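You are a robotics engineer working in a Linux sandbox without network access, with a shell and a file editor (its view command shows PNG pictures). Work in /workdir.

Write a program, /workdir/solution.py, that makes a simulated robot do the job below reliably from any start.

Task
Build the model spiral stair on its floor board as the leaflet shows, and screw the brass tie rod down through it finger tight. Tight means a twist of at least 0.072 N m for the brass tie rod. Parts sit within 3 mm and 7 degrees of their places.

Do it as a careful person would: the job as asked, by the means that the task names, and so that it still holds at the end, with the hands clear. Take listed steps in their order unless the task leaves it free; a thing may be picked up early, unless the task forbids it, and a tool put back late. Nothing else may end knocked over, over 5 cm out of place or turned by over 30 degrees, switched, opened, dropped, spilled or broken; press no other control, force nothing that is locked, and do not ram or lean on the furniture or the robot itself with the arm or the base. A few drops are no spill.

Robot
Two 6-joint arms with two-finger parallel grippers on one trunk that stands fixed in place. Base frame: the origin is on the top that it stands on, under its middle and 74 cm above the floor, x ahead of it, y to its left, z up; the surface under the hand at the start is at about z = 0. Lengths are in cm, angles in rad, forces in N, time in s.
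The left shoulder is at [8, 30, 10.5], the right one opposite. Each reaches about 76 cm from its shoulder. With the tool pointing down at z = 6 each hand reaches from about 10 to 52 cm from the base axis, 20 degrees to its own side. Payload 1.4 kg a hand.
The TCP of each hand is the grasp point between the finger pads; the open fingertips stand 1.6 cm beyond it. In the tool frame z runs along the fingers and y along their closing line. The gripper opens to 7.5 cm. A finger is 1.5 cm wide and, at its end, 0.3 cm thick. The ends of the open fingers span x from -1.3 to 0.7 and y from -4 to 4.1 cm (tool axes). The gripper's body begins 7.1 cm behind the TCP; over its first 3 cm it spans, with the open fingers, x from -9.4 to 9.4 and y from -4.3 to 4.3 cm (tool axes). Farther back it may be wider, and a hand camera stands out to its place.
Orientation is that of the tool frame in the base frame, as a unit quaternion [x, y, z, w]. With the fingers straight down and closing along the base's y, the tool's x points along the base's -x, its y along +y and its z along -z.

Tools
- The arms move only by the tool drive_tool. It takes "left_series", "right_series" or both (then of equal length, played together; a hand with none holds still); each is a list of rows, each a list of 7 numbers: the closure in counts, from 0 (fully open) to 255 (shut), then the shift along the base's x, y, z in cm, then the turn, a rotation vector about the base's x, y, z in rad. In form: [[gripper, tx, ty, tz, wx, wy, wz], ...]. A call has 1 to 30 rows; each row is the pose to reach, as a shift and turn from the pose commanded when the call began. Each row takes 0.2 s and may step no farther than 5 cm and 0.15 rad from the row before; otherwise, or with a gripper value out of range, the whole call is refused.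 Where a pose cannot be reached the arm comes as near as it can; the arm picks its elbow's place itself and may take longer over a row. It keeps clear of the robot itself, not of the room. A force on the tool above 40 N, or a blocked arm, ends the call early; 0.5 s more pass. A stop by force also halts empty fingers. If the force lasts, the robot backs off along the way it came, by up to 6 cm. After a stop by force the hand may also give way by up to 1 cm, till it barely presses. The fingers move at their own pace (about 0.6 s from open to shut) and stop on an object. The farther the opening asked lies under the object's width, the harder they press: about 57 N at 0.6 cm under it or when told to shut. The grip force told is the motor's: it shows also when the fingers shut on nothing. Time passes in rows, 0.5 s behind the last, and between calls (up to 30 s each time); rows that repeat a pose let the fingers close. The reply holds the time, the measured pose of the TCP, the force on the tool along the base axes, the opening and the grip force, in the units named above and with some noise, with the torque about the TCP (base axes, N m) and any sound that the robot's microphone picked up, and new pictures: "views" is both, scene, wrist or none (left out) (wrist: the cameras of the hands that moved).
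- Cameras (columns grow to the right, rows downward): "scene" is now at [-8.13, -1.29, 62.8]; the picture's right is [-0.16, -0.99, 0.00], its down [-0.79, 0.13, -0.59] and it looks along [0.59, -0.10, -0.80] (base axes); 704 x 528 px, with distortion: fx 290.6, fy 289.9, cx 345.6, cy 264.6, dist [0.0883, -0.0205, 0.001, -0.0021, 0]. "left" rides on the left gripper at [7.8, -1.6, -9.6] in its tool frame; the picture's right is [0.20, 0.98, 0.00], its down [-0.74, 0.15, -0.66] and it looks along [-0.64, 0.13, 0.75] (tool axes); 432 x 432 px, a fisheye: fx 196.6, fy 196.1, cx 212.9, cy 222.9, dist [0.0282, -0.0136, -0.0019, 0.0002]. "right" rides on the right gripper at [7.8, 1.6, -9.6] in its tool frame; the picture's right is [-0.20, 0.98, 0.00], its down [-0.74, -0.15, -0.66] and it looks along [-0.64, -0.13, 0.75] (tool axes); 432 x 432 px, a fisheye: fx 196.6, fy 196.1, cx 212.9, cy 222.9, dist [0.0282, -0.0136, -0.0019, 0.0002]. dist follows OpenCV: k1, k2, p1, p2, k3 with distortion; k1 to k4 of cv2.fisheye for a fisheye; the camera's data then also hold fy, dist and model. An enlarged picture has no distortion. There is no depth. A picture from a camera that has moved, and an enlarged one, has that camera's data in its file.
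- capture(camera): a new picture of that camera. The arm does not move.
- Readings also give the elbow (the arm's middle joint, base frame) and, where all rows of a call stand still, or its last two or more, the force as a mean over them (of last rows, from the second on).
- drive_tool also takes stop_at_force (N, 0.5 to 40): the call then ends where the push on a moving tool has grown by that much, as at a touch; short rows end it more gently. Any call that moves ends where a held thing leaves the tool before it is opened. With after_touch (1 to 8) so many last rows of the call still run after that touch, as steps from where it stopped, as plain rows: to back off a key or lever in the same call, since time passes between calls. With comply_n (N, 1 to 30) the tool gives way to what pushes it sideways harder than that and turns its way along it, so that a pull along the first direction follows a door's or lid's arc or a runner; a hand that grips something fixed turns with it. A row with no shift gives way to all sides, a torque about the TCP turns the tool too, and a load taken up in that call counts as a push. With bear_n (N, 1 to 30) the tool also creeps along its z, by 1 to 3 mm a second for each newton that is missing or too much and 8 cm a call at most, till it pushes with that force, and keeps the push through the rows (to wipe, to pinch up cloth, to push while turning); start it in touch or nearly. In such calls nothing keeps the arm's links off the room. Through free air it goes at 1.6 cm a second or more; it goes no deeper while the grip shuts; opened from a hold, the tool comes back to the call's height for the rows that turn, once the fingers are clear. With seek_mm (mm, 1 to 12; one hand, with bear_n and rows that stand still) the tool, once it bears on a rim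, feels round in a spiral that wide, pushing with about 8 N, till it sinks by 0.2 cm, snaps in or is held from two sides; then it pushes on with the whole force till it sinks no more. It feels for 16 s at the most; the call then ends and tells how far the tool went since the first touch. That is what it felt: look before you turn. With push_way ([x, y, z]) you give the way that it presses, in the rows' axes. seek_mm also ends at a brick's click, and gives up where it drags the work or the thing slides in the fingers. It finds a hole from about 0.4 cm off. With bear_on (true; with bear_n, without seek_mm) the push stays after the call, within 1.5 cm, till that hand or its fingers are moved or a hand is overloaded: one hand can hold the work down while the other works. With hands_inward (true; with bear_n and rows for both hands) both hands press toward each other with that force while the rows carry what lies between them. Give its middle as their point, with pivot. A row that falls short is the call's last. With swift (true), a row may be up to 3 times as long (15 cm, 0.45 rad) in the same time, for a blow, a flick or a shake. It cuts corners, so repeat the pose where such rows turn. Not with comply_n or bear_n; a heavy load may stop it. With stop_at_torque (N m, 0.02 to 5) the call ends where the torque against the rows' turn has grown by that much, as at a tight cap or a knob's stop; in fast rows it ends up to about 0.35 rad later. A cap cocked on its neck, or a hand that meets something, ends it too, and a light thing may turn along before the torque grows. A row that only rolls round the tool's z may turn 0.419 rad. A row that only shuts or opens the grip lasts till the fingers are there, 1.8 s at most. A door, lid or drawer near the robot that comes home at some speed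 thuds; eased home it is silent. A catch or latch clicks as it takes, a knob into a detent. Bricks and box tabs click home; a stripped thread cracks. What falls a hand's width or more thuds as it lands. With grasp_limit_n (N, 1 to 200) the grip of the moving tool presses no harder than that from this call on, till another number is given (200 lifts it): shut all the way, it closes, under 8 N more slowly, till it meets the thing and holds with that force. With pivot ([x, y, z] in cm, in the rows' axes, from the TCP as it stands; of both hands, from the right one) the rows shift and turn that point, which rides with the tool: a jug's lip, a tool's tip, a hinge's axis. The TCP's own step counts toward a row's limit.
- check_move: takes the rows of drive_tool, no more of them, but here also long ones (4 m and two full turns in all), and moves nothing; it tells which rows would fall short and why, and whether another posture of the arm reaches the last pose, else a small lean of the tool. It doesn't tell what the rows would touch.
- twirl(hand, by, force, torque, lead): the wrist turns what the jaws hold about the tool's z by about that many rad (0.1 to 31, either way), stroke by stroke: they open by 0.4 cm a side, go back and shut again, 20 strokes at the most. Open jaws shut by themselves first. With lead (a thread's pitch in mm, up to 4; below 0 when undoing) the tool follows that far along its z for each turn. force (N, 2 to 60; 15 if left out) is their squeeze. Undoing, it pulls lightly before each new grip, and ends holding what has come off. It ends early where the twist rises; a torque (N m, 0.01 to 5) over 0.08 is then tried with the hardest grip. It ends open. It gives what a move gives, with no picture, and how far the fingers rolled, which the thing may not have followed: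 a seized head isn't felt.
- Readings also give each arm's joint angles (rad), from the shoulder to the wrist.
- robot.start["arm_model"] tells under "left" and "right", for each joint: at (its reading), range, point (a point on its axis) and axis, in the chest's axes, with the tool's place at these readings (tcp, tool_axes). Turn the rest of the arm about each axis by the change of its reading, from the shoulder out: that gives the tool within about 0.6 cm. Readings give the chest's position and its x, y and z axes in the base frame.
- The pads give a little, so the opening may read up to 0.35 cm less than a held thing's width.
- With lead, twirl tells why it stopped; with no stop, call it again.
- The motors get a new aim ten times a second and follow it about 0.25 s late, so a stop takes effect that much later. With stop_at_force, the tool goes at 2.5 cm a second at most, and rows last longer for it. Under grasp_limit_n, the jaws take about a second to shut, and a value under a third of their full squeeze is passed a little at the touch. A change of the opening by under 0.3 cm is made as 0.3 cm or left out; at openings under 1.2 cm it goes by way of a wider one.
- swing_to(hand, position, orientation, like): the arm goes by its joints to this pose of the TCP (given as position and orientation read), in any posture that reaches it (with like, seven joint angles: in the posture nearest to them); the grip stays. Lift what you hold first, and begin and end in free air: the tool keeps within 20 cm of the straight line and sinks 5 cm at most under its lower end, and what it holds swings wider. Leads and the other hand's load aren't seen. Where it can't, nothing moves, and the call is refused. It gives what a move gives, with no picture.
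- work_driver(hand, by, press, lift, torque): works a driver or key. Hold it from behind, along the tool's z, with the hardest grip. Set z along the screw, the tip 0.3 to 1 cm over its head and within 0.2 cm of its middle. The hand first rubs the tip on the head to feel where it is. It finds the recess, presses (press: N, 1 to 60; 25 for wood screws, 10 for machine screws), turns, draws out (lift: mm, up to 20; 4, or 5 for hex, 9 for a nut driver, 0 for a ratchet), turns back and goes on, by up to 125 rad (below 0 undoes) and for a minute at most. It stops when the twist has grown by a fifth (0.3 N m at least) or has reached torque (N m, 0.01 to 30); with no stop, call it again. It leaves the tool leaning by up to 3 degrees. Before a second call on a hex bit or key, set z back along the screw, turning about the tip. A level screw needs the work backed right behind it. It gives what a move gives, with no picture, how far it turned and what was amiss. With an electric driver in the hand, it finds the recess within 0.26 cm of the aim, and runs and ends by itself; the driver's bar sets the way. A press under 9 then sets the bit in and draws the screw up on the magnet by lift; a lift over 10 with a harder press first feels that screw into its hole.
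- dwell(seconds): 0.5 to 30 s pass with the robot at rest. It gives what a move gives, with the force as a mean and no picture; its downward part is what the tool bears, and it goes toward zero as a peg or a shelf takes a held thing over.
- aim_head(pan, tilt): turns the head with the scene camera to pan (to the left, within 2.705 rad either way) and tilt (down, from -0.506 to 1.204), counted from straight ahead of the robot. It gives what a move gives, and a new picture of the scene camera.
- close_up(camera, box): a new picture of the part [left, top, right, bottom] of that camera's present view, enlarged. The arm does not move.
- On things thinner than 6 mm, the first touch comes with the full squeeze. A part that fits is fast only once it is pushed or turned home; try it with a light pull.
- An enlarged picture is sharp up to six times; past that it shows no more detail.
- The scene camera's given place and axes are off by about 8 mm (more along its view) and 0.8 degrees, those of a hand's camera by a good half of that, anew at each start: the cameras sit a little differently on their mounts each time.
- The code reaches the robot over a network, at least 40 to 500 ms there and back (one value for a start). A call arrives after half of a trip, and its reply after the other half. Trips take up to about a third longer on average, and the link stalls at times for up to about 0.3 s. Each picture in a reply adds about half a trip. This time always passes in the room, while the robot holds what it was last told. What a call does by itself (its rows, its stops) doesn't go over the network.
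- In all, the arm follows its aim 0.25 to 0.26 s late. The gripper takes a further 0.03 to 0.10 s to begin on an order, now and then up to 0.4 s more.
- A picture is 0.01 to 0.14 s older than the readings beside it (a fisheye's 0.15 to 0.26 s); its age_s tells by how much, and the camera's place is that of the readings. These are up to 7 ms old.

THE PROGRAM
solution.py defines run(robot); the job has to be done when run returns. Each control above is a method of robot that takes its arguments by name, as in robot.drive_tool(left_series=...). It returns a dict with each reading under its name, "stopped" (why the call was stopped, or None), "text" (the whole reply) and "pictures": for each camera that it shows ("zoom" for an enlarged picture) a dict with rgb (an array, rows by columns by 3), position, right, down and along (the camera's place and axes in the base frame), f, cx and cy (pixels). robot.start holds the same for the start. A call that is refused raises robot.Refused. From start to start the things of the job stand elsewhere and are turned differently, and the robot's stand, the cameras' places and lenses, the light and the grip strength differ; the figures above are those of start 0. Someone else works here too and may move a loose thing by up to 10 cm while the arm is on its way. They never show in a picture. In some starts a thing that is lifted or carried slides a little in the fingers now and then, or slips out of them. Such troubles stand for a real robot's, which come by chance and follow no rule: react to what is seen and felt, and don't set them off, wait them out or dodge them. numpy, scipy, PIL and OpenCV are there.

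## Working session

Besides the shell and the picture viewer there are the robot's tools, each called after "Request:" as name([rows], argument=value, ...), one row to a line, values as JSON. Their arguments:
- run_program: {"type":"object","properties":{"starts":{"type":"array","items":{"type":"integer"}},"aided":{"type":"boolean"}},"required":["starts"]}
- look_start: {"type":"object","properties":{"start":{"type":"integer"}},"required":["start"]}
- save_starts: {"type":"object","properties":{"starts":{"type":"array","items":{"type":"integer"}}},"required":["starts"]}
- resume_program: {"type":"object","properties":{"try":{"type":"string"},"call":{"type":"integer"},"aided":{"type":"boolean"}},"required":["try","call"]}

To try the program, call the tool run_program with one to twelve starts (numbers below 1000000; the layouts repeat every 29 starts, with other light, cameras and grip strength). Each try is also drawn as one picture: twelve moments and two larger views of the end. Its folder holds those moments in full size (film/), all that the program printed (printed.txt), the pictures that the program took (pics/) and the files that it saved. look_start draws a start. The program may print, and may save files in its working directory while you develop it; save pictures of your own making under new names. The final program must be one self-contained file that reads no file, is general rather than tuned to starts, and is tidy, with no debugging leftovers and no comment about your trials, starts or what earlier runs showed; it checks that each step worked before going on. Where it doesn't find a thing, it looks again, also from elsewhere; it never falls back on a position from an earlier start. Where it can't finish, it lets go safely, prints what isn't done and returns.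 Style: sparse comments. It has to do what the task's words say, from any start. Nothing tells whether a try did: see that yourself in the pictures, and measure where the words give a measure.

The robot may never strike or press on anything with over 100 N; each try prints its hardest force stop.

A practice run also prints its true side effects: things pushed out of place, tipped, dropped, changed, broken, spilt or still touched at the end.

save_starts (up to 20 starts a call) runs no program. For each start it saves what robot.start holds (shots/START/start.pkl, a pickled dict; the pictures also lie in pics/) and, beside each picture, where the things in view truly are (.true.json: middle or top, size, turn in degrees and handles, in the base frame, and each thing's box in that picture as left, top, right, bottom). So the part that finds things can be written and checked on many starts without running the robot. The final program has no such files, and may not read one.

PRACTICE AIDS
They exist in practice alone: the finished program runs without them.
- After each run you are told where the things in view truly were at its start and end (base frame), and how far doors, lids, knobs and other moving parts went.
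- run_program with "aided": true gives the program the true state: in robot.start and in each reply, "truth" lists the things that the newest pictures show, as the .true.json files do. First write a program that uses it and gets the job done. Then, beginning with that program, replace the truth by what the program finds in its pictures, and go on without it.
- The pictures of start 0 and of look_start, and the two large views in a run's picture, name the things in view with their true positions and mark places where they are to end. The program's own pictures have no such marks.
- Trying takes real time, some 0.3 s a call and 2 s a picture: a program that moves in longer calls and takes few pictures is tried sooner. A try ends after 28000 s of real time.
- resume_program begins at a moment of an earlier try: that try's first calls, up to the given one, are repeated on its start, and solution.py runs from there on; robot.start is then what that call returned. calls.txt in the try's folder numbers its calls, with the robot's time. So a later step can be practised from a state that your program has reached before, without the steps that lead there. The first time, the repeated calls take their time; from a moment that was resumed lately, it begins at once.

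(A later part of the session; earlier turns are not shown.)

```bash
cd /workdir; cat src/f_1world.py
```

```text
# ---------------------------------------------------------------- what stands where

HUB_BOX = block([-1.3, 2.5], [-1.3, 1.3], [0, RISE + SPIGOT])


class Thing:
    def __init__(self, kind, T, quality=0.0):
        self.kind, self.T, self.quality = kind, T, quality
        self.failures = 0

    @property
    def body(self):
        return self.kind.solids, self.T

    @property
    def balls(self):
        return carried(self.T, self.kind.balls)

    @property
    def fallen(self):
        return self.T[2, 2] < 0.99 or self.kind is not ROD and self.T[2, 3] > 0.6

    def distance(self, other):
        return np.linalg.norm(self.T[:2, 3] - other.T[:2, 3])


class Hold:
    """A thing in a hand, with its pose L in the tool's frame and, if it is to be set down, the spot for that."""

    def __init__(self, arm, thing, L, spot=None):
        self.arm, self.thing, self.kind, self.L, self.spot = arm, thing, thing.kind, L, spot
        self.gap, self.failures = arm.gap, 0

    @property
    def lost(self):
        return self.arm.gap < 0.85 * self.gap - 0.2


def detect(kinds, view, hiding, low, high, most=7, guesses=()):
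    """Things of these kinds that the view shows between two corners of the table, the surest first."""
    found = []
    for glare, least in ((False, 0.6), (True, 0.8)):
        maps = evidence(view, hiding + [f.body for f in found if f.quality > 1.7], glare)
        for kind in kinds:
            for score, T in search(kind.pattern, view, maps, low, high, most=most) + [(0.55, T) for T in guesses if not glare]:
                if score > 0.4:
                    T, share, agree = fit(kind.solids, T, [view], hiding, 1.0 if kind.name == BOARD.name else 0.5,
                                          sigma=(1, 1, 0.5, 0.03, 0.03, 0.2))
                    DBG.say('   detect', glare, kind.name, score, show(T), share, agree, level=2)  #D
                    if share > least and agree > 30 and share + score > 1.25:
                        found.append(Thing(kind, T, share + score))
    found.sort(key=lambda f: -f.quality)
    return [f for i, f in enumerate(found) if all(f.distance(g) > 2.2 for g in found[:i])]


def recognise(kinds, view, hiding, place, guesses=()):
    """The part that lies anyhow near this place of an enlarged view, or None."""
    maps, best = evidence(view, hiding), (0, None)
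    spots = dark_spots(view, maps, place[:2] - 3, place[:2] + 3, 2)
    guesses = list(guesses) + [pose(T[:3, :3], spot - T[:3, :3] @ HUB_MIDDLE) for T in guesses for spot in spots]
    for kind in kinds:
        for i, T in enumerate(guesses + [T for spot in spots for T in search_fallen(kind, view, maps, spot)]):
            T = fit(kind.solids, T, [view], hiding, 0.7, sigma=[1] * 3 + [0.01 if i < len(guesses) else 0.3] * 3)[0]
            T, share, agree = fit(kind.solids, T, [view], hiding, 0.25)
            if share > 0.7 and agree > 50 and share * agree > best[0]:
                best = share * agree, Thing(kind, T, share + 0.5)
    DBG.say('recognise', place, len(spots), best[0], best[1] and (best[1].kind.name, best[1].quality, best[1].T[:3, 2], best[1].T[:3, 3]))  #D
    DBG.draw('fallen', [view], [best[1].body] if best[1] else [], hiding)  #D
    return best[1]


def kind_at(level):
    return TREAD if level < TREADS else LANDING


def fit_rod(L, views, others, reach, **options):
    """Fits the rod from several places along its own axis, where its long edges give no hold."""
    fits = []
    for slide in np.linspace(-reach, reach, 1 + 2 * int(reach / 0.25)) if reach >= 0.25 else [0]:
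        T = fit(ROD.solids, L @ pose(None, slide * UP), views, others, min(reach, 0.6), **options)[0]
        fits.append(fit(ROD.solids, T, views, others, 0.15, **options))
    return max(fits, key=lambda f: f[2])


def rod_tip(view, T):
    """Where the view shows the tip of a rod near T, from yellow brass that ends in something dark; None if nowhere."""
    cell, axis, sight = 0.03, T[:3, 2], unit(T[:3, 3] - view.eye)
    side = np.cross(axis, sight)
    X = T[:3, 3] + np.arange(-5, 5, cell)[:, None, None] * axis + np.arange(-1.6, 1.6, cell)[:, None] * unit(side)
    uv = view.project(X)
    (r, g, b), seen = np.moveaxis(view.sample(uv), 2, 0), view.inside(uv, 0)
    yellow = (g - b) / (np.abs(r - b) + 5) + (r - b) / (r + 1)
    brass, light = np.clip((yellow - 1.22) / 0.12, 0, 1) * np.clip((g - b - 15) / 15, 0, 1) * seen, np.where(seen, g, 255)

    def mean(image, low, high, width):
        window = np.zeros((2 * int(1 / cell) + 1, 2 * int(width / 2 / cell) + 1))
        window[int((1 + low) / cell):int((1 + high) / cell) + 1] = 1
        return cv2.filter2D(image.astype(float), -1, window / window.sum())

    dark = np.maximum(1 - mean(light, -0.17, -0.03, 0.08) / (mean(light, 0.08, 0.3, 0.24) + 1), 0)
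    score = mean(brass, 0.08, 0.4, 0.32) * dark * (1 - mean(brass, -0.8, -0.25, 0.2))
    DBG.score = score.max()  #D
    if score.max() < 0.3:
        return None
    return X.reshape(-1, 3)[score.argmax()] - (0.25 + 0.19 * (axis @ sight) / np.linalg.norm(side)) * axis


def pass_by(eye, place, point):
    """How far from a point the line of sight to a place goes."""
    return np.linalg.norm(np.cross(unit(place - eye), point - eye))


def swung(T, tip):
    """The rod's pose, turned about its knob so that it points at this place."""
    knob = apply(T, ROD_SHAFT * UP)
    R = onto(T[:3, 2], knob - tip) @ T[:3, :3]
    return pose(R, knob - ROD_SHAFT * R[:, 2])


def fit_knob(L, view, others):
    """The held rod, shifted to where the view shows its knob, and the share of the knob's edges that agree."""
    best = L, 0.0, 0
    for slide in (0, -0.4, 0.4, -0.8, 0.8, -1.2, 1.2):
        T = L @ pose(None, slide * UP)
        found = fit(ROD.solids[1:3], T, [view], others + [(ROD.solids[:1], T)], 0.35, sigma=[0.2] * 3 + [1e-4] * 3)
        best = max(best, found, key=lambda f: f[1] * f[2])
        if best[1] > 0.85:
            break
    return best[:2]


def track_rod(L, views, others):
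    """The held rod by its knob in the second view and its tip in the third; also the share of agreeing edges, and the tip if seen."""
    L, knob = fit_knob(L, views[1], others)
    eye, tip = views[2].eye, rod_tip(views[2], L)
    if tip is not None:
        ray, arm = unit(tip - eye), apply(L, ROD_SHAFT * UP) - eye
        L = swung(L, eye + ray * (ray @ arm + math.sqrt(max(ROD_SHAFT ** 2 - arm @ arm + (ray @ arm) ** 2, 0))))
    else:
        L = fit(ROD.solids, L, views, others, 0.4, sigma=[1] * 3 + [0.002] * 3)[0]
    L, share, _ = fit(ROD.solids, L, views, others, 0.1, sigma=[1] * 3 + [0.002] * 3)
    DBG.knob = knob  #D
    return L, share * (knob > 0.4), tip


def laid_flat(T, eye):
    """The rod's pose with both ends slid along their lines of sight to where they rest on the table."""
    ends = np.outer([0, ROD_SHAFT], UP)
    heights, rays = apply(ROD_LYING, ends)[:, 2:], apply(T, ends) - eye
    tip, knob = eye + rays * (heights - eye[2]) / rays[:, 2:]
    R = rz(math.atan2(knob[1] - tip[1], knob[0] - tip[0])) @ ROD_LYING[:3, :3]
    return pose(R, knob - R @ ends[1])


class World:
    """The board, the stack on it (in the board's frame), the loose parts and the rod."""
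    CELLS = np.array([[x, y, 0.5] for x in range(4, 54, 2) for y in range(-84, 86, 2)])

    def __init__(self, link):
        self.link = link
        self.arms = [Arm(link, side) for side in ('left', 'right')]
        self.board = self.rod = self.stand = self.leaflet = self.held = self.whole = None
        self.stack, self.parts = [], []
        self.tight = self.done = self.upset = self.rod_drawn = False
        self.back = 44.0
        self.unseen = np.ones(len(self.CELLS))
        self.scene_fix = np.eye(4)

    @property
    def area(self):
        """The corners of the table's part that is to be searched."""
        middle, half = (self.board.T[1, 3], 48) if self.board else (0, 56)
        return np.array([[0, middle - half], [54, middle + half]])

    def stacked(self, levels=None):
        """The parts on the board; with levels, as they will stand when there are so many."""
        poses = self.stack if levels is None else [seat(k) for k in range(levels)]
        return [Thing(kind_at(k), self.board.T @ T) for k, T in enumerate(poses)]

    def stair_model(self):
        return BOARD.solids + [s for k, T in enumerate(self.stack) for s in placed(kind_at(k).solids, T)]

    def stair(self, view):
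        """The board with its stack as one thing to search this view for."""
        kind = copy.copy(BOARD)
        kind.solids = self.stair_model()
        if self.stack:
            kind.pattern = seen_pattern(kind.solids, apply(inv(self.board.T), view.eye))
        return kind

    def fixed(self, levels=None):
        return [t for t in (self.board, self.rod, self.stand) if t] + (self.stacked(levels) if self.board else [])

    def things(self, skip=None):
        return [t for t in self.fixed() + self.parts if t is not skip]

    def missing(self, kind):
        return (TREADS if kind is TREAD else 1) - sum(t.kind is kind for t in self.things() + [self.held] if t)

    def load(self, arm):
        if self.held and self.held.arm is arm:
            return carried(self.held.L, self.held.kind.balls)
        return None

    def room(self, arm, things):
        """What this arm has to keep clear of, with the other one parked."""
        balls = [strung([0, 0, 3], [0, 0, 55], 3.3), np.c_[ring(3, 1.5, 10), np.full(10, 2)]]
        bases = np.array([a.chain.base for a in self.arms])
        for base in bases:
            balls.append(strung(base + UP, base + 10.8 * UP, 5.2))
            balls += [strung(base + [x, -8.3, z], base + [x, 8.3, z], r) for x, z, r in ((-2, 0, 1.9), (2, 0, 1.9), (0, 2.7, 2.9))]
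        other = self.arms[arm is self.arms[0]]
        T, joints = other.chain.links(other.parked)
        line = np.vstack([joints, joints[3], apply(T, [[-4.4, 0, -7], [0, 0, -1]])])
        balls += [strung(a, b, 6.0) for a, b in zip(line, line[1:])] + [strung(*apply(T, [[0, 0, -12], [8, 0, -10]]), 3)]
        self.back = max([self.back] + [max(t.balls[:, 0].max() + 0.8, t.T[0, 3] + 5) for t in self.things()])
        obstacles = np.vstack([t.balls for t in things + [self.leaflet] if t] + [np.zeros((0, 4))])
        return Room(obstacles, np.vstack(balls), 18.6 if self.missing(ROD) else 6.5, self.back, bases)

    def arm_bodies(self):
        bodies = []
        for arm in self.arms:
            T, joints = arm.links(arm.joints)
            line = np.vstack([arm.chain.base, joints])
            links = list(zip(line, line[1:])) + [(joints[3], apply(T, np.array([-4.4, 0, -9])))]
            bodies += [([Solid(tube(a, b, 4.2), HAND) for a, b in links], np.eye(4)), (arm.body()[0], T)]
        if self.held:
            bodies.append((self.held.kind.solids, self.held.arm.tool @ self.held.L))
        return bodies

    def scene(self, points=None):
        """A picture of the scene camera; with points, an enlarged one that takes them in."""
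        box = None
        if points is not None:
            uv, size = self.whole.project(points), np.array([self.whole.w, self.whole.h])
            half = size * np.clip((np.ptp(uv, axis=0) / size).max(), 1 / 6, 1) / 2
            middle = np.clip((uv.min(0) + uv.max(0)) / 2, half, size - half)
            box = np.r_[middle - half, middle + half]
        return self.link.picture('scene', box).moved(self.scene_fix)

    def pick_out(self, kind, hiding):
        """One large thing anywhere on the table, from the scene camera."""
        for score, guess in search(kind.pattern, self.whole, evidence(self.whole, hiding), *self.area, cell=0.4, most=3):
            close = self.scene(apply(guess, block([-11, 11], [-11, 11], [0, 14])))
            for found in detect([kind], close, hiding, guess[:2, 3] - 3, guess[:2, 3] + 3, 1):
                DBG.say(kind.name, show(found.T), found.quality)  #D
                DBG.draw('find', [close], [(kind.solids, found.T)])  #D
                return found.T
        return None

    def find_board(self):
        self.whole, hiding = self.scene(), self.arm_bodies()
        T = self.pick_out(self.stair(self.whole), hiding)
        if T is None and self.stack:
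            T = self.pick_out(BOARD, hiding)
        if T is not None and self.stack:
            # The stack may be twisted on the board, so only the board's own edges count in the end.
            view, stack = self.scene(apply(T, block([-11, 11], [-11, 11], [0, 7]))), self.stair_model()[len(BOARD.solids):]
            alone, share, _ = fit(BOARD.solids, T, [view], hiding + [(stack, T)], 1.0, sigma=(1, 1, 0.5, 0.03, 0.03, 0.2))
            DBG.say('board alone', show(alone), share)  #D
            T = alone if share > 0.6 else T
        if T is not None:
            self.board = Thing(BOARD, upright(T))
            level = self.board.T @ inv(T)
            self.scene_fix, self.whole = level @ self.scene_fix, self.whole.moved(level)
        return T is not None

    def board_in_place(self):
        view = self.scene(apply(self.board.T, block([-10, 10], [-10, 10], [0, 8])))
        T, share, agree = fit(self.stair_model(), self.board.T, [view], self.arm_bodies(), 0.5)
        DBG.say('board in place', between(self.board.T, T) * U, share, agree)  #D
        return share > 0.5 and agree > 60 and np.linalg.norm(between(self.board.T, T) * [1, 1, 0, 0, 0, 15]) < 0.8

    def find_stack(self):
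        """Looks which part is the topmost: the one that was to come next, the last one or the one before."""
        hiding, known, threaded = self.arm_bodies(), self.stack, self.threaded
        for level in range(min(len(known), TREADS), max(len(known) - 3, -1), -1):
            self.stack = known[:level]
            solids, place = kind_at(level).solids, self.board.T @ (known + [seat(level)])[level]
            view = self.scene(apply(place, block([-7, 7], [-7, 7], [-2, 6])))
            others = hiding + [(self.stair_model(), self.board.T)]
            T, share, agree = max((fit(solids, place @ pose(rz(twist)), [view], others, 0.4, sigma=(1, 1, 1e-3, 0.003, 0.003, 0.1))
                                   for twist in (0, -0.06, 0.06, -0.13, 0.13)), key=lambda f: f[1])
            miss = between(self.board.T @ seat(level), T)
            DBG.say('stack level', level, miss * U, share, agree)  #D
            DBG.draw('level', [view], [(solids, T)], others)  #D
            if share > 0.5 and agree > 60 and np.linalg.norm(miss[:3]) < 0.45 and np.abs(miss[3:]).max() < 0.12 + 0.015 * level:
                self.stack = [seat(k) @ pose(rz(miss[5] * (k + 1) / (level + 1))) for k in range(level + 1)]
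                return True
            if level < len(known) and (share > 0.4 or threaded):
                self.stack = known
                return False
        self.stack = known if len(known) > 1 else []
        return not self.stack

    def watch(self, guess, reach=0.5, box=HUB_BOX):
        """The scene camera's picture of the column's top and the landing's pose in it; None if it isn't seen."""
        view, hiding = self.scene(apply(guess, box)), self.arm_bodies()
        below = inv(self.stack[-1])
        model = LANDING.solids + [s for T in self.stack[-3:-1] for s in placed(TREAD.solids, below @ T)]
        T = fit(model, guess, [view], hiding, reach, sigma=(1, 1, 0.01, 0.05, 0.05, 0.05))[0]
        T, share, agree = fit(model, T, [view], hiding, 0.15, sigma=(1, 1, 0.01, 0.05, 0.05, 0.05))
        DBG.say('   watch', show(T), share, agree)  #D
        DBG.draw('watch', [view], [(model, T)], hiding)  #D
        return (view, T) if share > 0.6 and agree > 150 else None

    def rod_in_column(self, lowest, highest):
        """The height of the rod's tip, if it stands in the column between these."""
        seen = self.watch(self.board.T @ self.stack[-1], 0.8, block([-2, 2], [-2, 2], [-2, highest + 3]))
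        if seen is None:
            return None
        view, B = seen[0], seen[1] @ inv(self.stack[-1])
        hiding = self.arm_bodies() + [(self.stair_model(), B)]
        T, share, agree = fit_rod(B @ pose(None, (lowest + highest) / 2 * UP), [view], hiding, (highest - lowest) / 2,
                                  sigma=(0.05, 0.05, 1, 1e-3, 1e-3, 1e-3))
        DBG.say('rod in column', show(inv(B) @ T), share, agree)  #D
        DBG.draw('column', [view], [(ROD.solids, T)], hiding)  #D
        return (inv(B) @ T)[2, 3] if share > 0.5 and agree > 20 else None

    def find_rod(self):
        known, self.rod = self.threaded and self.rod.T[2, 3], None
        hiding = self.arm_bodies() + [(self.stair_model(), self.board.T)]
        if len(self.stack) > TREADS:
            height = self.rod_in_column(ROD_REST - 0.5, ROD_REST + 1) or known
            if height:
                self.rod = Thing(ROD, pose(None, self.board.T[:3, 3] + height * UP))
                return
        rack = self.pick_out(RACK, hiding)
        if self.rod_drawn:
            stand = self.stand.T if rack is None else upright(rack)
            if self.rod_stands(stand, hiding):
                rack = stand
            else:
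                T = self.lying_rod(hiding + [(STAND.solids, stand)])
                if T is not None:
                    self.rod = Thing(ROD, T)
                    return
        if rack is not None:
            self.put_rack(rack)

    def rod_stands(self, stand, hiding):
        """Whether the scene camera shows the rod in a stand at this pose."""
        view = self.scene(apply(stand, block([-3, 3], [-3, 3], [STAND_Z - 1, ROD_SHAFT + 4])))
        T, share, agree = fit_rod(raised(stand, ROD_FOOT), [view], hiding + [(STAND.solids, stand)], 0.75)
        DBG.say('   rod stands', between(stand, T) * U, share, agree)  #D
        DBG.draw('stands', [view], [(ROD.solids, T)], hiding)  #D
        return share > 0.6 and agree > 60

    def lying_rod(self, hiding):
        """The rod's pose if the scene camera shows it lying on the table."""
        for view, low, high in self.tiles():
            score, T = search(ROD.pattern, view, evidence(view, hiding), low, high, ROD_LYING, turns=180, most=1)[0]
            DBG.say('   lying rod', score, T[:3, 3], T[:3, 2])  #D
            if score > 0.55:
                close = self.scene(apply(T, block([-3, 3], [-3, 3], [-2, ROD_SHAFT + 4])))
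                T, share, agree = fit_rod(T, [close], hiding, 0.75)
                DBG.say('   lying rod fit', T[:3, 3], T[:3, 2], share, agree)  #D
                DBG.draw('lying', [close], [(ROD.solids, T)], hiding)  #D
                if share > 0.6 and agree > 60:
                    return laid_flat(T, close.eye)
        return None

    def put_rack(self, T):
        self.rod, self.stand = Thing(ROD, pose(None, [T[0, 3], T[1, 3], ROD_FOOT])), Thing(STAND, upright(T))

    @property
    def threaded(self):
        return self.rod is not None and self.rod.distance(self.board) < 2 and len(self.stack) > TREADS

    @property
    def twist(self):
        """How far the landing is turned from its place by the play of the hubs."""
        return heading(inv(seat(TREADS)) @ self.stack[TREADS])

    def find_leaflet(self):
        maps = evidence(self.whole, self.arm_bodies() + [self.board.body])
        score, T = search(LEAFLET.pattern, self.whole, maps, self.board.T[:2, 3] + [9, -36], (66, self.board.T[1, 3] + 36), cell=0.5, turns=180, most=1)[0]
        DBG.say('leaflet', score, show(T))  #D
        if score > 0.5 and abs(heading(T)) < 0.6:
            self.leaflet, self.back = Thing(LEAFLET, T), max(self.back, T[0, 3] - 0.5)

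    def tiles(self):
        """Enlarged pictures of the scene camera that cover the table, each with the corners of its share."""
        xs, ys = np.linspace(*self.area[:, 0], 3), np.linspace(*self.area[:, 1], 4)
        return [(self.scene(block([x0 - 3, x1 + 3], [y0 - 3, y1 + 3], [0, 7])), (x0 - 1, y0 - 1), (x1 + 1, y1 + 1))
                for (x0, x1), (y0, y1) in itertools.product(zip(xs, xs[1:]), zip(ys, ys[1:]))]

    def find_parts(self):
        hiding, tiles = self.arm_bodies() + [t.body for t in self.fixed()], self.tiles()
        kinds = [TREAD, LANDING] if len(self.stack) < TREADS else [LANDING]
        found = [f for view, low, high in tiles for f in detect(kinds, view, hiding, low, high)]
        for f in sorted(found, key=lambda f: -f.quality):
            if all(f.distance(p) > 2.2 for p in self.parts) and self.missing(f.kind) > 0:
                self.parts.append(Thing(f.kind, upright(f.T), f.quality))
        for tile in tiles:
            self.find_fallen(*tile, self.arm_bodies(), self.scene)

    def find_fallen(self, view, low, high, hiding, enlarge):
        """Once something has gone wrong, looks closely at all that may be a part lying anyhow, while any is missing."""
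        if not self.upset or max(self.missing(TREAD), self.missing(LANDING)) <= 0:
            return
        for spot in dark_spots(view, evidence(view, hiding + [t.body for t in self.things()]), low, high, 6):
            kinds = [kind for kind in (TREAD, LANDING) if self.missing(kind) > 0]
            if kinds:
                close = enlarge(spot + block([-6, 6], [-6, 6], [-1, 4]))
                part = recognise(kinds, close, hiding + [t.body for t in self.things()], spot)
                if part:
                    part.T = self.grounded(part, close.eye)
                    part.T = part.T if part.fallen else upright(part.T)
                    if all(part.distance(p) > 1.5 for p in self.parts):
                        self.parts.append(part)

    def grounded(self, part, eye):
        """A part's pose, slid along the line of sight to where it rests on the table or the board."""
        points = apply(part.T, part.kind.skin)
        slides = np.outer(np.arange(-8, 8, 0.05), unit(points.mean(0) - eye))
        points = apply(inv(self.board.T), points + slides[:, None])
        sunk = (points[..., 2] < 0.08 + FLOOR_Z * (np.abs(points[..., :2]).max(-1) < 8.2)).any(1)
        return pose(None, slides[np.argmax(np.r_[sunk[:-1], True])]) @ part.T

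    def sight_fallen(self, arm, part):
        """Corrects a fallen part's pose by a hand camera, and the arm by the ground; tells whether the part is seen."""
        view = arm.closer(part.balls[:, :3], 1.5)
        hiding = [(arm.body()[0], arm.tool)] + [t.body for t in self.things(part)]
        found = recognise([part.kind], view, hiding, apply(part.T, HUB_MIDDLE), [part.T])
        if found:
            rest = self.grounded(found, view.eye)
            DBG.say('sight fallen', between(part.T, found.T) * U, 'ground', between(found.T, rest)[:3])  #D
            part.T = rest if np.linalg.norm(between(found.T, rest)) < 1.5 else found.T
            part.T = part.T if part.fallen else upright(part.T)
            arm.anchor(inv(arm.tool) @ found.T, part.T)
        return found is not None

    def find_things(self):
        """Finds the rod and the loose parts anew, and weighs where those that aren't found may be."""
        before = np.array([t.T[:3, 3] for t in self.things()])
        self.find_rod()
        self.parts = []
        if len(self.stack) <= TREADS:
            self.find_parts()
        self.unseen = np.exp(-np.square(np.linalg.norm(self.CELLS - self.board.T[:3, 3], axis=1) / 32))
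        self.unseen *= np.abs(apply(inv(self.board.T), self.CELLS)).max(1) > 9.5
        self.unseen *= 1 + 4 * (cdist(self.CELLS[:, :2], before[:, :2]).min(1) < 3)
        self.unseen *= 1 - 0.97 * self.shown(self.whole, self.arm_bodies() + [t.body for t in self.fixed()], self.CELLS)

    @staticmethod
    def shown(view, hiding, cells):
        """How well, from 0 to 1, the view would show a part at each of these places."""
        points = (cells[:, None] + np.vstack([np.zeros(3), ring(2.5, 0, 5)])).reshape(-1, 3)
        rays = points - view.eye
        free = view.inside(view.project(points), 6) & (rays @ view.T[:3, 2] > 0)
        free[free] = cast(hiding, view.eye, unit(rays[free]))[0] > np.linalg.norm(rays[free], axis=1) - 0.3
        sharp = np.clip((40 - np.linalg.norm(cells - view.eye, axis=1)) / 12, 0, 1) if view.fisheye else 1
        return free.reshape(len(cells), -1).mean(1) ** 3 * sharp

    def glance(self, arm, centre, span=14, target=None):
        """Looks at the table with a hand camera; corrects the arm by the parts known, and the parts by the picture."""
        local = arm.look()
        for tool in arm.doubtful_tool():
            hiding = [(arm.body()[0], tool)] + [t.body for t in self.fixed()]
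            found = detect([TREAD, LANDING], local.moved(tool), hiding, centre - span, centre + span)
            if found or target is None or target.fallen:
                break
        pairs = [(p, f, p.T[:2, 3] - f.T[:2, 3]) for f in found for p in self.parts
                 if f.kind is p.kind and not p.fallen and np.abs(between(f.T, p.T)[3:]).max() < 0.17 and f.distance(p) < 3.2]
        if pairs:
            p, f, _ = max(pairs, key=lambda a: sum(np.linalg.norm(a[2] - b[2]) < 1.2 for b in pairs)
                          + 0.5 * (a[0] is target) - 0.01 * np.linalg.norm(a[1].T[:3, 3] - tool[:3, 3]))
            DBG.say('glance innovation', between(f.T, p.T) * U, len(found), len(pairs))  #D
            arm.anchor(inv(tool) @ f.T, p.T)
        view, seen = local.moved(arm.tool), []
        for f in found:
            T = arm.tool @ inv(tool) @ f.T
            T[:3, 3] = view.eye + (T[:3, 3] - view.eye) * view.eye[2] / (view.eye[2] - T[2, 3])
            f.T = upright(T)
            same = [p for p in self.parts if p not in seen and p.distance(f) < 2.5]
            if not same and self.missing(f.kind) <= 0:
                same = [p for p in self.parts if p not in seen and p.kind is f.kind and p.distance(f) < 14
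                        and all(p.distance(g) > 2.5 for g in found)]
            if same:
                part = min(same, key=f.distance)
                sure = f.quality > 1.5 and (part.distance(f) > 3 or np.linalg.norm(f.T[:3, 3] - view.eye) < 24)
                if (sure or part is target and not part.fallen) and (part.kind is f.kind or f.quality > part.quality):
                    if part.distance(f) > 0.8:  #D
                        DBG.say('part moved', show(part.T), show(f.T))  #D
                    part.kind, part.T = f.kind, f.T
                    seen.append(part)
            elif self.missing(f.kind) > 0 and f.quality > 1.4:
                DBG.say('new part', f.kind.name, show(f.T), f.quality)  #D
                self.parts.append(f)
                seen.append(f)
        DBG.draw('glance', [view], [p.body for p in seen], [(arm.body()[0], arm.tool)])  #D
        if target is None:
            self.find_fallen(view, centre - span, centre + span, [(arm.body()[0], arm.tool)], arm.closer)
        near = np.abs(self.CELLS[:, :2] - centre).max(1) < span
        self.unseen[near] *= 1 - 0.9 * self.shown(view, hiding, self.CELLS[near])
        return seen
```

```bash
cd /workdir; ls runs | tail -30; grep -E "SETBACK|BARRED|CHOSE|SEATED|restage|check|skew|route|set down|gripped|in hand|near " runs/063_start189/log.txt | cut -c1-260 | head -80
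```

```text
059_start161
059_start162
059_start163
059_start164
059_start165
059_start166
059_start167
059_start168
059_start169
059_start170
059_start171
061_start184
061_start185
061_start186
061_start187
061_start188
061_start189
061_start190
061_start191
061_start192
061_start193
061_start194
061_start195
062_start189
063_start113
063_start189
063_start192
063_start37
063_start40
063_start45
[27 22s] route left 1 [[30.0, 16.0, 12.0]]
[31 33s] route left 1 [[46.0, 20.0, 12.0]]
[34 38s] route left 2 [[27.0, 47.0, 15.0], [13.0, 47.0, 12.0]]
[37 45s] route left 1 [[22.0, 55.0, 26.0]]
[40 49s] restage tread [   7.63   17.45    0.   -175.46    0.      0.  ] 66.944 [ 35.35  46.71   0.   -49.33   0.     0.  ]
[40 49s] skew 0.2
[40 49s] CHOSE left tread [   7.63   17.45    0.   -175.46    0.      0.  ] grasp yaw 101.459 tilt 0.32 [ 6.11 -0.53  6.14] [ 35.35  46.71   0.   -49.33   0.     0.  ]
[40 49s] route left 1 [[2.0, 17.0, 10.0]]
[41 49s] check 18 left hand would fall short: row 7, 8, 9, 10, 11, 12, 13, 14, 15, 16, 17, 18 (row 7: the arm would meet the robot's body; short by 0.9 cm and 0.0 rad; no clear p
[41 49s] BARRED check:907 < go:1779 < move:1790 < pick:2020 < step:2238 < advance:2744 < proceed:2781
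[42 49s] restage tread [   7.63   17.45    0.   -175.46    0.      0.  ] 67.11 [39.77 38.62  0.   -6.87  0.    0.  ]
[42 49s] skew 0.733
[42 49s] CHOSE left tread [   7.63   17.45    0.   -175.46    0.      0.  ] grasp yaw 132.0 tilt 0.14 [-0.15  0.16  2.13] [39.77 38.62  0.   -6.87  0.    0.  ]
[42 49s] route left 1 [[8.0, 17.0, 10.0]]
[48 119s] SETBACK the arm fell short send:885 < follow:918 < line:940 < pick:2030 < step:2238 < advance:2744 < proceed:2781 < work:2804
[49 122s] route left 2 [[17.0, 23.0, 17.0], [22.0, 55.0, 26.0]]
[76 128s] route left 1 [[46.0, 19.0, 12.0]]
[81 152s] route left 2 [[29.0, 44.0, 17.0], [20.0, 50.0, 13.0]]
[84 159s] route left 1 [[22.0, 55.0, 26.0]]
[87 163s] restage tread [   7.63   17.45    0.   -175.46    0.      0.  ] 64.006 [36.36 44.88  0.    6.22  0.    0.  ]
[87 163s] skew 0.733
[87 163s] CHOSE left tread [   7.63   17.45    0.   -175.46    0.      0.  ] grasp yaw 132.0 tilt 0.28 [-0.29  0.32  2.1 ] [36.36 44.88  0.    6.22  0.    0.  ]
[87 163s] route left 2 [[20.0, 36.0, 21.0], [8.0, 17.0, 10.0]]
[93 203s] SETBACK the arm fell short send:885 < follow:918 < line:940 < pick:2030 < step:2238 < advance:2744 < proceed:2781 < work:2804
[95 208s] route left 1 [[23.0, 54.0, 25.0]]
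[120 213s] route left 1 [[28.0, 18.0, 12.0]]
[124 234s] route left 1 [[50.0, 12.0, 14.0]]
[130 239s] route left 1 [[44.0, 19.0, 17.0]]
[135 245s] route left 1 [[17.0, 47.0, 13.0]]
[138 252s] route left 1 [[21.0, 56.0, 26.0]]
[141 256s] restage tread [   7.63   17.46    0.   -175.44    0.      0.  ] 68.21 [  13.36   10.33    0.   -149.48    0.      0.  ]
[141 256s] skew 0.314
[141 256s] CHOSE right tread [   7.63   17.46    0.   -175.44    0.      0.  ] grasp yaw -72.0 tilt 0.56 [-0.28  0.87  2.17] [  13.36   10.33    0.   -149.48    0.      0.  ]
[141 256s] route right 1 [[22.0, 11.0, 13.0]]
[145 294s] route right 1 [[8.0, 17.0, 10.0]]
[146 294s] check 18 right hand would fall short: row 6, 7, 8, 9, 10, 11, 12, 13, 14, 15, 16, 17, 18 (row 6: the arm would meet the robot's body; short by 0.4 cm and 0.0 rad; no cle
[146 294s] BARRED check:907 < go:1779 < move:1790 < pick:2020 < step:2238 < advance:2744 < proceed:2781
[146 294s] route right 1 [[24.0, -53.0, 24.0]]
[150 304s] restage tread [   7.63   17.46    0.   -175.44    0.      0.  ] 75.016 [ 35.35  44.54   0.   -52.04   0.     0.  ]
[150 304s] skew 0.733
[150 304s] CHOSE left tread [   7.63   17.46    0.   -175.44    0.      0.  ] grasp yaw 132.0 tilt 0.0 [-0.   0.   2.2] [ 35.35  44.54   0.   -52.04   0.     0.  ]
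[150 304s] route left 2 [[26.0, 46.0, 25.0], [8.0, 17.0, 10.0]]
[151 304s] check 22 left hand would fall short: row 16 (row 16: the arm would meet the robot's body; short by 0.6 cm and 0.017 rad; another posture of the arm reaches the last pose
[151 304s] BARRED check:907 < go:1779 < move:1790 < pick:2020 < step:2238 < advance:2744 < proceed:2781
[152 304s] restage tread [   7.63   17.46    0.   -175.44    0.      0.  ] 75.423 [  11.11   12.75    0.   -150.45    0.      0.  ]
[152 304s] skew 0.524
[152 304s] CHOSE right tread [   7.63   17.46    0.   -175.44    0.      0.  ] grasp yaw -60.0 tilt 0.56 [-0.46  0.79  2.17] [  11.11   12.75    0.   -150.45    0.      0.  ]
[152 304s] route right 1 [[8.0, 17.0, 10.0]]
[153 304s] check 18 right hand would fall short: row 7, 8, 9, 10, 11, 12, 13, 14, 15, 16, 17, 18 (row 7: the arm would meet the robot's body; short by 2.3 cm and 0.0 rad; no clear 
[153 304s] BARRED check:907 < go:1779 < move:1790 < pick:2020 < step:2238 < advance:2744 < proceed:2781
[154 304s] restage tread [   7.63   17.46    0.   -175.44    0.      0.  ] 75.596 [  13.26   10.47    0.   -143.51    0.      0.  ]
[154 304s] skew 0.105
[154 304s] CHOSE right tread [   7.63   17.46    0.   -175.44    0.      0.  ] grasp yaw -84.0 tilt 0.56 [-0.1   0.91  2.17] [  13.26   10.47    0.   -143.51    0.      0.  ]
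[154 304s] route right 1 [[8.0, 17.0, 10.0]]
[155 304s] check 18 right hand would fall short: row 6, 7, 8, 9, 10, 11, 12, 13, 14, 15, 16, 17, 18 (row 6: the arm would meet the robot's body; short by 0.4 cm and 0.0 rad; no cle
[155 304s] BARRED check:907 < go:1779 < move:1790 < pick:2020 < step:2238 < advance:2744 < proceed:2781
[156 304s] restage tread [   7.63   17.46    0.   -175.44    0.      0.  ] 75.872 [  17.76   -6.96    0.   -151.7     0.      0.  ]
[156 304s] skew 0.942
[156 304s] CHOSE right tread [   7.63   17.46    0.   -175.44    0.      0.  ] grasp yaw 144.0 tilt 0.42 [-0.5   0.36  1.91] [  17.76   -6.96    0.   -151.7     0.      0.  ]
[156 304s] route right 1 [[8.0, 17.0, 10.0]]
[157 304s] check 18 right hand would fall short: row 6, 7, 8, 9, 10, 11, 12, 13, 14, 15, 16, 17, 18 (row 6: the arm would meet the robot's body; short by 1.4 cm and 0.0 rad; no cle
[157 304s] BARRED check:907 < go:1779 < move:1790 < pick:2020 < step:2238 < advance:2744 < proceed:2781
[158 304s] restage tread [   7.63   17.46    0.   -175.44    0.      0.  ] 80.682 [39.88 41.94  0.   -7.41  0.    0.  ]
[158 304s] skew 0.942
[158 304s] CHOSE left tread [   7.63   17.46    0.   -175.44    0.      0.  ] grasp yaw 144.0 tilt 0.28 [-0.35  0.25  1.85] [39.88 41.94  0.   -7.41  0.    0.  ]
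[158 304s] route left 2 [[20.0, 37.0, 21.0], [8.0, 17.0, 10.0]]
[164 467s] SETBACK the arm fell short send:885 < follow:918 < line:940 < pick:2030 < step:2238 < advance:2744 < proceed:2781 < work:2804
[165 469s] route left 2 [[22.0, 35.0, 25.0], [23.0, 54.0, 25.0]]
[180 476s] restage tread [   7.63   17.46    0.   -175.45    0.      0.  ] 9.72 [ 39.06  46.91   0.   -42.85   0.     0.  ]
[180 476s] skew 0.2
[180 476s] CHOSE left tread [   7.63   17.46    0.   -175.45    0.      0.  ] grasp yaw 101.459 tilt 0.32 [ 6.11 -0.53  6.14] [ 39.06  46.91   0.   -42.85   0.     0.  ]
[180 476s] route left 1 [[28.0, 14.0, 13.0]]
[184 520s] route left 2 [[5.0, 15.0, 14.0], [2.0, 17.0, 10.0]]
[185 520s] check 22 left hand would fall short: row 11, 12, 13, 14, 15, 16, 17, 18, 19, 20, 21, 22 (row 11: the arm would meet the robot's body; short by 0.8 cm and 0.0 rad; no cle
[185 520s] BARRED check:907 < go:1779 < move:1790 < pick:2020 < step:2238 < advance:2744 < proceed:2781
[185 520s] route left 1 [[22.0, 56.0, 26.0]]
[188 526s] restage tread [   7.63   17.46    0.   -175.45    0.      0.  ] 63.885 [39.03 43.38  0.   16.82  0.    0.  ]
[188 526s] skew 0.524
[188 526s] CHOSE left tread [   7.63   17.46    0.   -175.45    0.      0.  ] grasp yaw 120.0 tilt 0.14 [-0.11  0.19  2.13] [39.03 43.38  0.   16.82  0.    0.  ]
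[188 526s] route left 1 [[8.0, 17.0, 10.0]]
```

```bash
cd /workdir; grep -E "SETBACK|BARRED|CHOSE|SEATED|restage|check|skew|route|set down|gripped|in hand|near |explore|rack|RACK|parts" runs/063_start192/log.txt | cut -c1-300 | head -60; ls runs/063_start192 runs/063_start192/film; cat dev/an78.py; cat dev/an84.py; cat src/z_dbg.py
```

```text
[26 25s] parts [('t', 23.0, 34.0, 39.0), ('l', 35.0, -3.0, -68.0), ('t', 38.0, 40.0, 168.0), ('t', 37.0, 32.0, 150.0), ('t', 14.0, 9.0, -151.0), ('t', 45.0, 55.0, 121.0), ('t', 46.0, 15.0, 71.0), ('t', 29.0, -3.0, 150.0), ('t', 13.0, 18.0, 69.0)]
[26 25s] explore left 18.551 [42.26 19.24  0.5 ] [46.15 19.85 12.41]
[26 25s] route left 1 [[30.0, 16.0, 12.0]]
[29 39s] route left 1 [[46.0, 20.0, 12.0]]
[32 44s] explore left 24.655 [12.79 43.62  0.5 ] [ 8.31 48.05 16.93]
[32 44s] route left 2 [[19.0, 44.0, 19.0], [8.0, 48.0, 17.0]]
[36 56s] route left 1 [[23.0, 52.0, 25.0]]
[39 62s] restage tread [  5.83  42.71   0.   -10.35   0.     0.  ] 10.802 [34.39 50.51  0.   41.53  0.    0.  ]
[39 62s] skew 0.2
[39 62s] CHOSE left tread [  5.83  42.71   0.   -10.35   0.     0.  ] grasp yaw 101.459 tilt 0.32 [ 6.04 -0.22  6.39] [34.39 50.51  0.   41.53  0.    0.  ]
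[39 62s] route left 1 [[12.0, 41.0, 10.0]]
[46 100s] near [ 0.24 -0.38 -2.09 -0.57 -0.39  0.16] 0.929
[50 109s] gripped 0.32 32.4 [ 0.01 -0.68 -0.65 -1.11  0.25 -0.21]
[53 111s] in hand [ 0.6  -0.87 -4.27 -1.08 -4.1  -1.92] 0.959 0.32
[53 111s] set down [0. 0. 1.] [34.39 50.51  0.  ] 0
[53 111s] route left 2 [[33.0, 53.0, 14.0], [39.0, 54.0, 10.0]]
[57 118s] in hand [ 0.5  -0.2   0.8   0.09  0.13  0.1 ] 0.93 0.32
[62 128s] BARRED choose:2933 < step:2236 < advance:2744 < proceed:2781
[63 131s] route left 1 [[22.0, 52.0, 24.0]]
runs/063_start192:
calls.txt
d0018_find.jpg
d0019_level.jpg
d0020_find.jpg
d0029_stair.jpg
d0032_glance.jpg
d0036_glance.jpg
d0042_glance.jpg
d0046_near.jpg
d0053_held.jpg
d0057_held.jpg
d0062_glance.jpg
data.pkl
film
film.png
log.txt
pics
printed.txt
solution.py
state_0062.pkl

runs/063_start192/film:
00_0s.png
01_12s.png
02_24s.png
03_25s.png
04_32s.png
05_44s.png
06_62s.png
07_93s.png
08_104s.png
09_111s.png
10_124s.png
11_136s.png
exec(open('/workdir/dev/lib.py').read())
DBG.level=0
def world_of(s):
    class R:
        class Refused(Exception): pass
        start=pickle.load(open(f'/workdir/shots/{s}/start.pkl','rb'))
    b=Builder(R); w=b.world
    for a in b.arms:
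        a.camera=View(R.start['pictures'][a.side],b.link.white[a.side]).moved(inv(a.chain.fk(a.joints)))
    for t in truth(s):
        if 'centre' not in t or 'yaw' not in t: continue
        T=pose(rz(np.radians(t['yaw'])),[*t['centre'][:2],0])
        if t['name']=='stair floor board': w.board=Thing(BOARD,T)
        if t['name']=='stair tread': w.parts.append(Thing(TREAD,T@pose(None,[-2.57,0,0])))
        if t['name']=='stair landing': w.parts.append(Thing(LANDING,T@pose(None,[-2.57,-1.85,0])))
        if t['name']=='brass tie rod': w.put_rack(T)
    w.back=50
    return b
def components(room,arm,qs,gap=OPEN):
    T,joints=arm.links(np.atleast_2d(qs)); R,p=T[:,:3,:3],T[:,:3,3]
    shape=hand_shape(arm.side,gap); along=np.linspace(0,1,6)[:,None,None]
    upper=joints[:,0]+along*(joints[:,1]-joints[:,0])
    body=np.array([(hand_distance(apply(inv(t),room.body[:,:3]),shape)-room.body[:,3]).min() for t in T])
    lens=np.linspace([9.8,2,-11.1],[10.5,2,-5],3)*[1,-np.sign(arm.chain.base[1]),1]@R.transpose(0,2,1)+p[:,None]
    lens[...,2]=np.maximum(lens[...,2]-8.6,0)
    lens=(np.linalg.norm(lens[:,None]-room.bases[:,None],axis=3)-[7.4,5.9,4.4]).min((1,2))
    folded=hand_distance(np.einsum('snk,nkl->snl',upper-p,R).reshape(-1,3),shape).reshape(6,-1).min(0)-4.0
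    return np.c_[body,lens,folded]
if __name__=='__main__':
    b=world_of(18); arm=b.arms[0]; room=b.world.room(arm,b.world.things())
    print(arm.chain.base,arm.chain.shoulder,arm.chain.upper,arm.chain.fore)
    import itertools
    for run,names in (('061_start192',('218_left','298_left','392_left','377_left','440_left','455_left')),):
        for n in names:
            v=pic(run,n,'left'); tool=v.T@inv(arm.camera.T)
            for dz in (0,-1.2,-2.3):
                q=arm.chain.ik(raised(tool,dz)); print(n,dz,tool[:3,3],q,components(room,arm,q))
exec(open('/workdir/dev/an78.py').read().split("if __name__")[0])
T,out=pickle.load(open('/workdir/runs/062_start189/fam.pkl','rb'))
b=world_of(15); w=b.world
import collections
print(collections.Counter((o[0],o[1][0],o[4]) for o in out))
for side,f,g,e,ok,qs in sorted(out,key=lambda o:(o[0],o[1][0],-o[4])):
    arm=b.arms[side=='right']; room=w.room(arm,w.fixed())
    q=arm.chain.ik(np.array([raised(T@g,h) for h in (0,1.6,4)]))
    strict=Room(np.array([[99,99,0,1.]]),room.body,-99,999,room.bases).clearance(arm,q,OPEN).min()
    if ok>=0 or f[0]=='hub': print(side,f[0],'z %.1f room %.2f'%f[1:],'yaw %.0f tilt %.2f'%(np.degrees(math.atan2(-g[0,1],g[1,1])), math.asin(g[:3,2]@np.cross(g[:3,1],UP))),'e %.1f'%e,'ok',ok,components(room,arm,q).min(0),'strict %.2f'%strict)
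import pickle, time, os
np.set_printoptions(precision=2, suppress=True, linewidth=220)
class Dbg:
    def __init__(self):
        self.log = []; self.n = 0; self.k = 0; self.t = 0; self.level = 2; self.data = []; self.truth = None; self.quiet = False; self.out = None; self.setbacks = []; self.patience = 99
    def call(self, name, args, reply):
        self.n += 1; self.t = reply.get('t', self.t)
        if reply.get('truth'): self.truth = reply['truth']
        self.log.append((name, args, {k: v for k, v in reply.items() if k not in ('pictures', 'truth')}))
        if reply.get('stopped'): self.say('STOPPED', reply['stopped'])
        txt = reply.get('text', '')
        for line in txt.split('\n'):
            if any(w in line.lower() for w in ('sound', 'heard', 'thud', 'click', 'crack', 'short', 'slip', 'slid')) and name != 'check_move': self.say('TEXT', line[:200])
    def say(self, *a, level=1):
        if level <= self.level:
            if self.out is None: self.out = open('log.txt', 'w', buffering=1)
            print(f'[{self.n} {self.t:.0f}s]', *[round(float(x), 3) if isinstance(x, (float, np.floating)) else x for x in a], file=self.out)
    def draw(self, tag, views, bodies, hidden=()):
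        if self.quiet: return
        ims = []
        for view in views:
            k = 1.5 if view.w < 500 else 1
            im = cv2.resize(np.clip(np.ascontiguousarray(view.rgb[:, :, ::-1]) * 1.15, 0, 255).astype(np.uint8), None, fx=k, fy=k, interpolation=cv2.INTER_CUBIC)
            for i, (S, T) in enumerate(bodies):
                c = contour(S, T, view, [b for j, b in enumerate(bodies) if j != i] + list(hidden), 5.0)
                if not c: continue
                uv = view.project(apply(T, c['local']))
                off, st = find_edges(view, uv, c['normal'], c['step'], 3)
                for u, o, s in zip(uv, off, st):
                    cv2.circle(im, tuple(np.round(((u + 0.5) * k - 0.5) * 16).astype(int)), 16, (0, 255, 0) if abs(o) < 1.3 and s > 7 else (255, 0, 255), -1, cv2.LINE_AA, 4)
            ims.append(im)
        H = max(i.shape[0] for i in ims)
        cv2.imwrite(f'd{self.n:04d}_{tag}.jpg', np.hstack([np.pad(i, ((0, H - i.shape[0]), (0, 0), (0, 0))) for i in ims]), [cv2.IMWRITE_JPEG_QUALITY, 88])
    def keep(self, tag, views, **info):
        vs = []
        for v in views:
            v = copy.copy(v); v.rgb = cv2.imencode('.png', np.clip(v.rgb, 0, 255).round().astype(np.uint8))[1]; vs.append(v.__dict__)
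        self.data.append((tag, self.n, vs, info))
    def anchor(self, arm, q, true):
        import sys
        self.data.append(('anchor', self.n, [], dict(side=arm.side, q=q, true=true, by=sys._getframe(2).f_code.co_name, miss=between(arm.links(q)[0], true))))
    def true(self, name):
        return [v for t in self.truth or [] if t['name'] == name for v in (*np.round(t.get('centre'), 2).tolist(), t.get('yaw'))]
    def where(self):
        import traceback, sys
        return ' < '.join(f'{f.name}:{f.lineno}' for f in traceback.extract_tb(sys.exc_info()[2])[::-1])
    def check(self, b):
        if not b.world.held: save_state(b, f'{self.n:04d}')
    def setback(self, b, trouble):
        self.setbacks.append(trouble[:50]); save_state(b, f'{self.n:04d}')
        if len(self.setbacks) >= self.patience: raise KeyboardInterrupt
    def save(self):
        pickle.dump((self.log, self.data), open('data.pkl', 'wb'))
DBG = Dbg()
def show(T): return np.r_[T[:3, 3], np.degrees([heading(T), math.atan2(T[0, 2], T[2, 2]), math.atan2(T[1, 2], T[2, 2])])]
U = np.array([10, 10, 10, 57.3, 57.3, 57.3])
class Resumed:
    def __init__(self, robot, start):
        self.r = robot
        first = pickle.load(open(f'/workdir/shots/{start}/start.pkl', 'rb'))
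        self.start = {**first, **robot.start, 'pictures': first['pictures']}
    def __getattr__(self, name): return getattr(self.r, name)
def save_state(b, tag):
    w = b.world
    th = lambda t: t and (t.kind.name, t.T)
    arms = [{k: ({**v.__dict__, 'rgb': None} if k == 'camera' and v else v) for k, v in a.__dict__.items() if k not in ('link', 'chain')} for a in b.arms]
    pickle.dump(dict(arms=arms, things={k: th(getattr(w, k)) for k in ('board', 'rod', 'stand', 'leaflet')}, parts=[th(p) for p in w.parts], held=w.held and (w.held.arm.side, th(w.held.thing), w.held.L), whole=w.whole and {**w.whole.__dict__, 'rgb': None}, rest={k: getattr(w, k) for k in ('stack', 'back', 'unseen', 'scene_fix')}), open(f'state_{tag}.pkl', 'wb'))
    DBG.say('STATE', tag, level=2)
def load_state(b, path):
    d = pickle.load(open(path, 'rb')); w = b.world
    kinds = {k.name: k for k in (TREAD, LANDING, BOARD, ROD, STAND, LEAFLET)}
    for a, s in zip(b.arms, d['arms']):
        a.__dict__.update(s); v = View.__new__(View); v.__dict__.update(s['camera']); a.camera = v
    for k, t in d['things'].items(): setattr(w, k, t and Thing(kinds[t[0]], t[1]))
    w.parts = [Thing(kinds[t[0]], t[1]) for t in d['parts']]
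    w.__dict__.update(d['rest'])
    if d.get('held'):
        side, t, L = d['held']; w.held = Hold(b.arms[side == 'right'], Thing(kinds[t[0]], t[1]), L)
    if d.get('whole'):
        w.whole = View.__new__(View); w.whole.__dict__.update(d['whole'])
def guarded(robot, action, b=None):
    t0 = time.time()
    b = b or Builder(robot)
    try:
        action(b)
    except BaseException as e:
        import traceback
        DBG.say(traceback.format_exc()); print('ERR', repr(e))
    finally:
        DBG.save()
        print('real', round(time.time() - t0), 'cpu', round(time.process_time()), 'stack', len(b.world.stack), 'tight', b.world.tight, 'twist', len(b.world.stack) > TREADS and round(math.degrees(b.world.twist), 1), b.straightened, DBG.setbacks)
```

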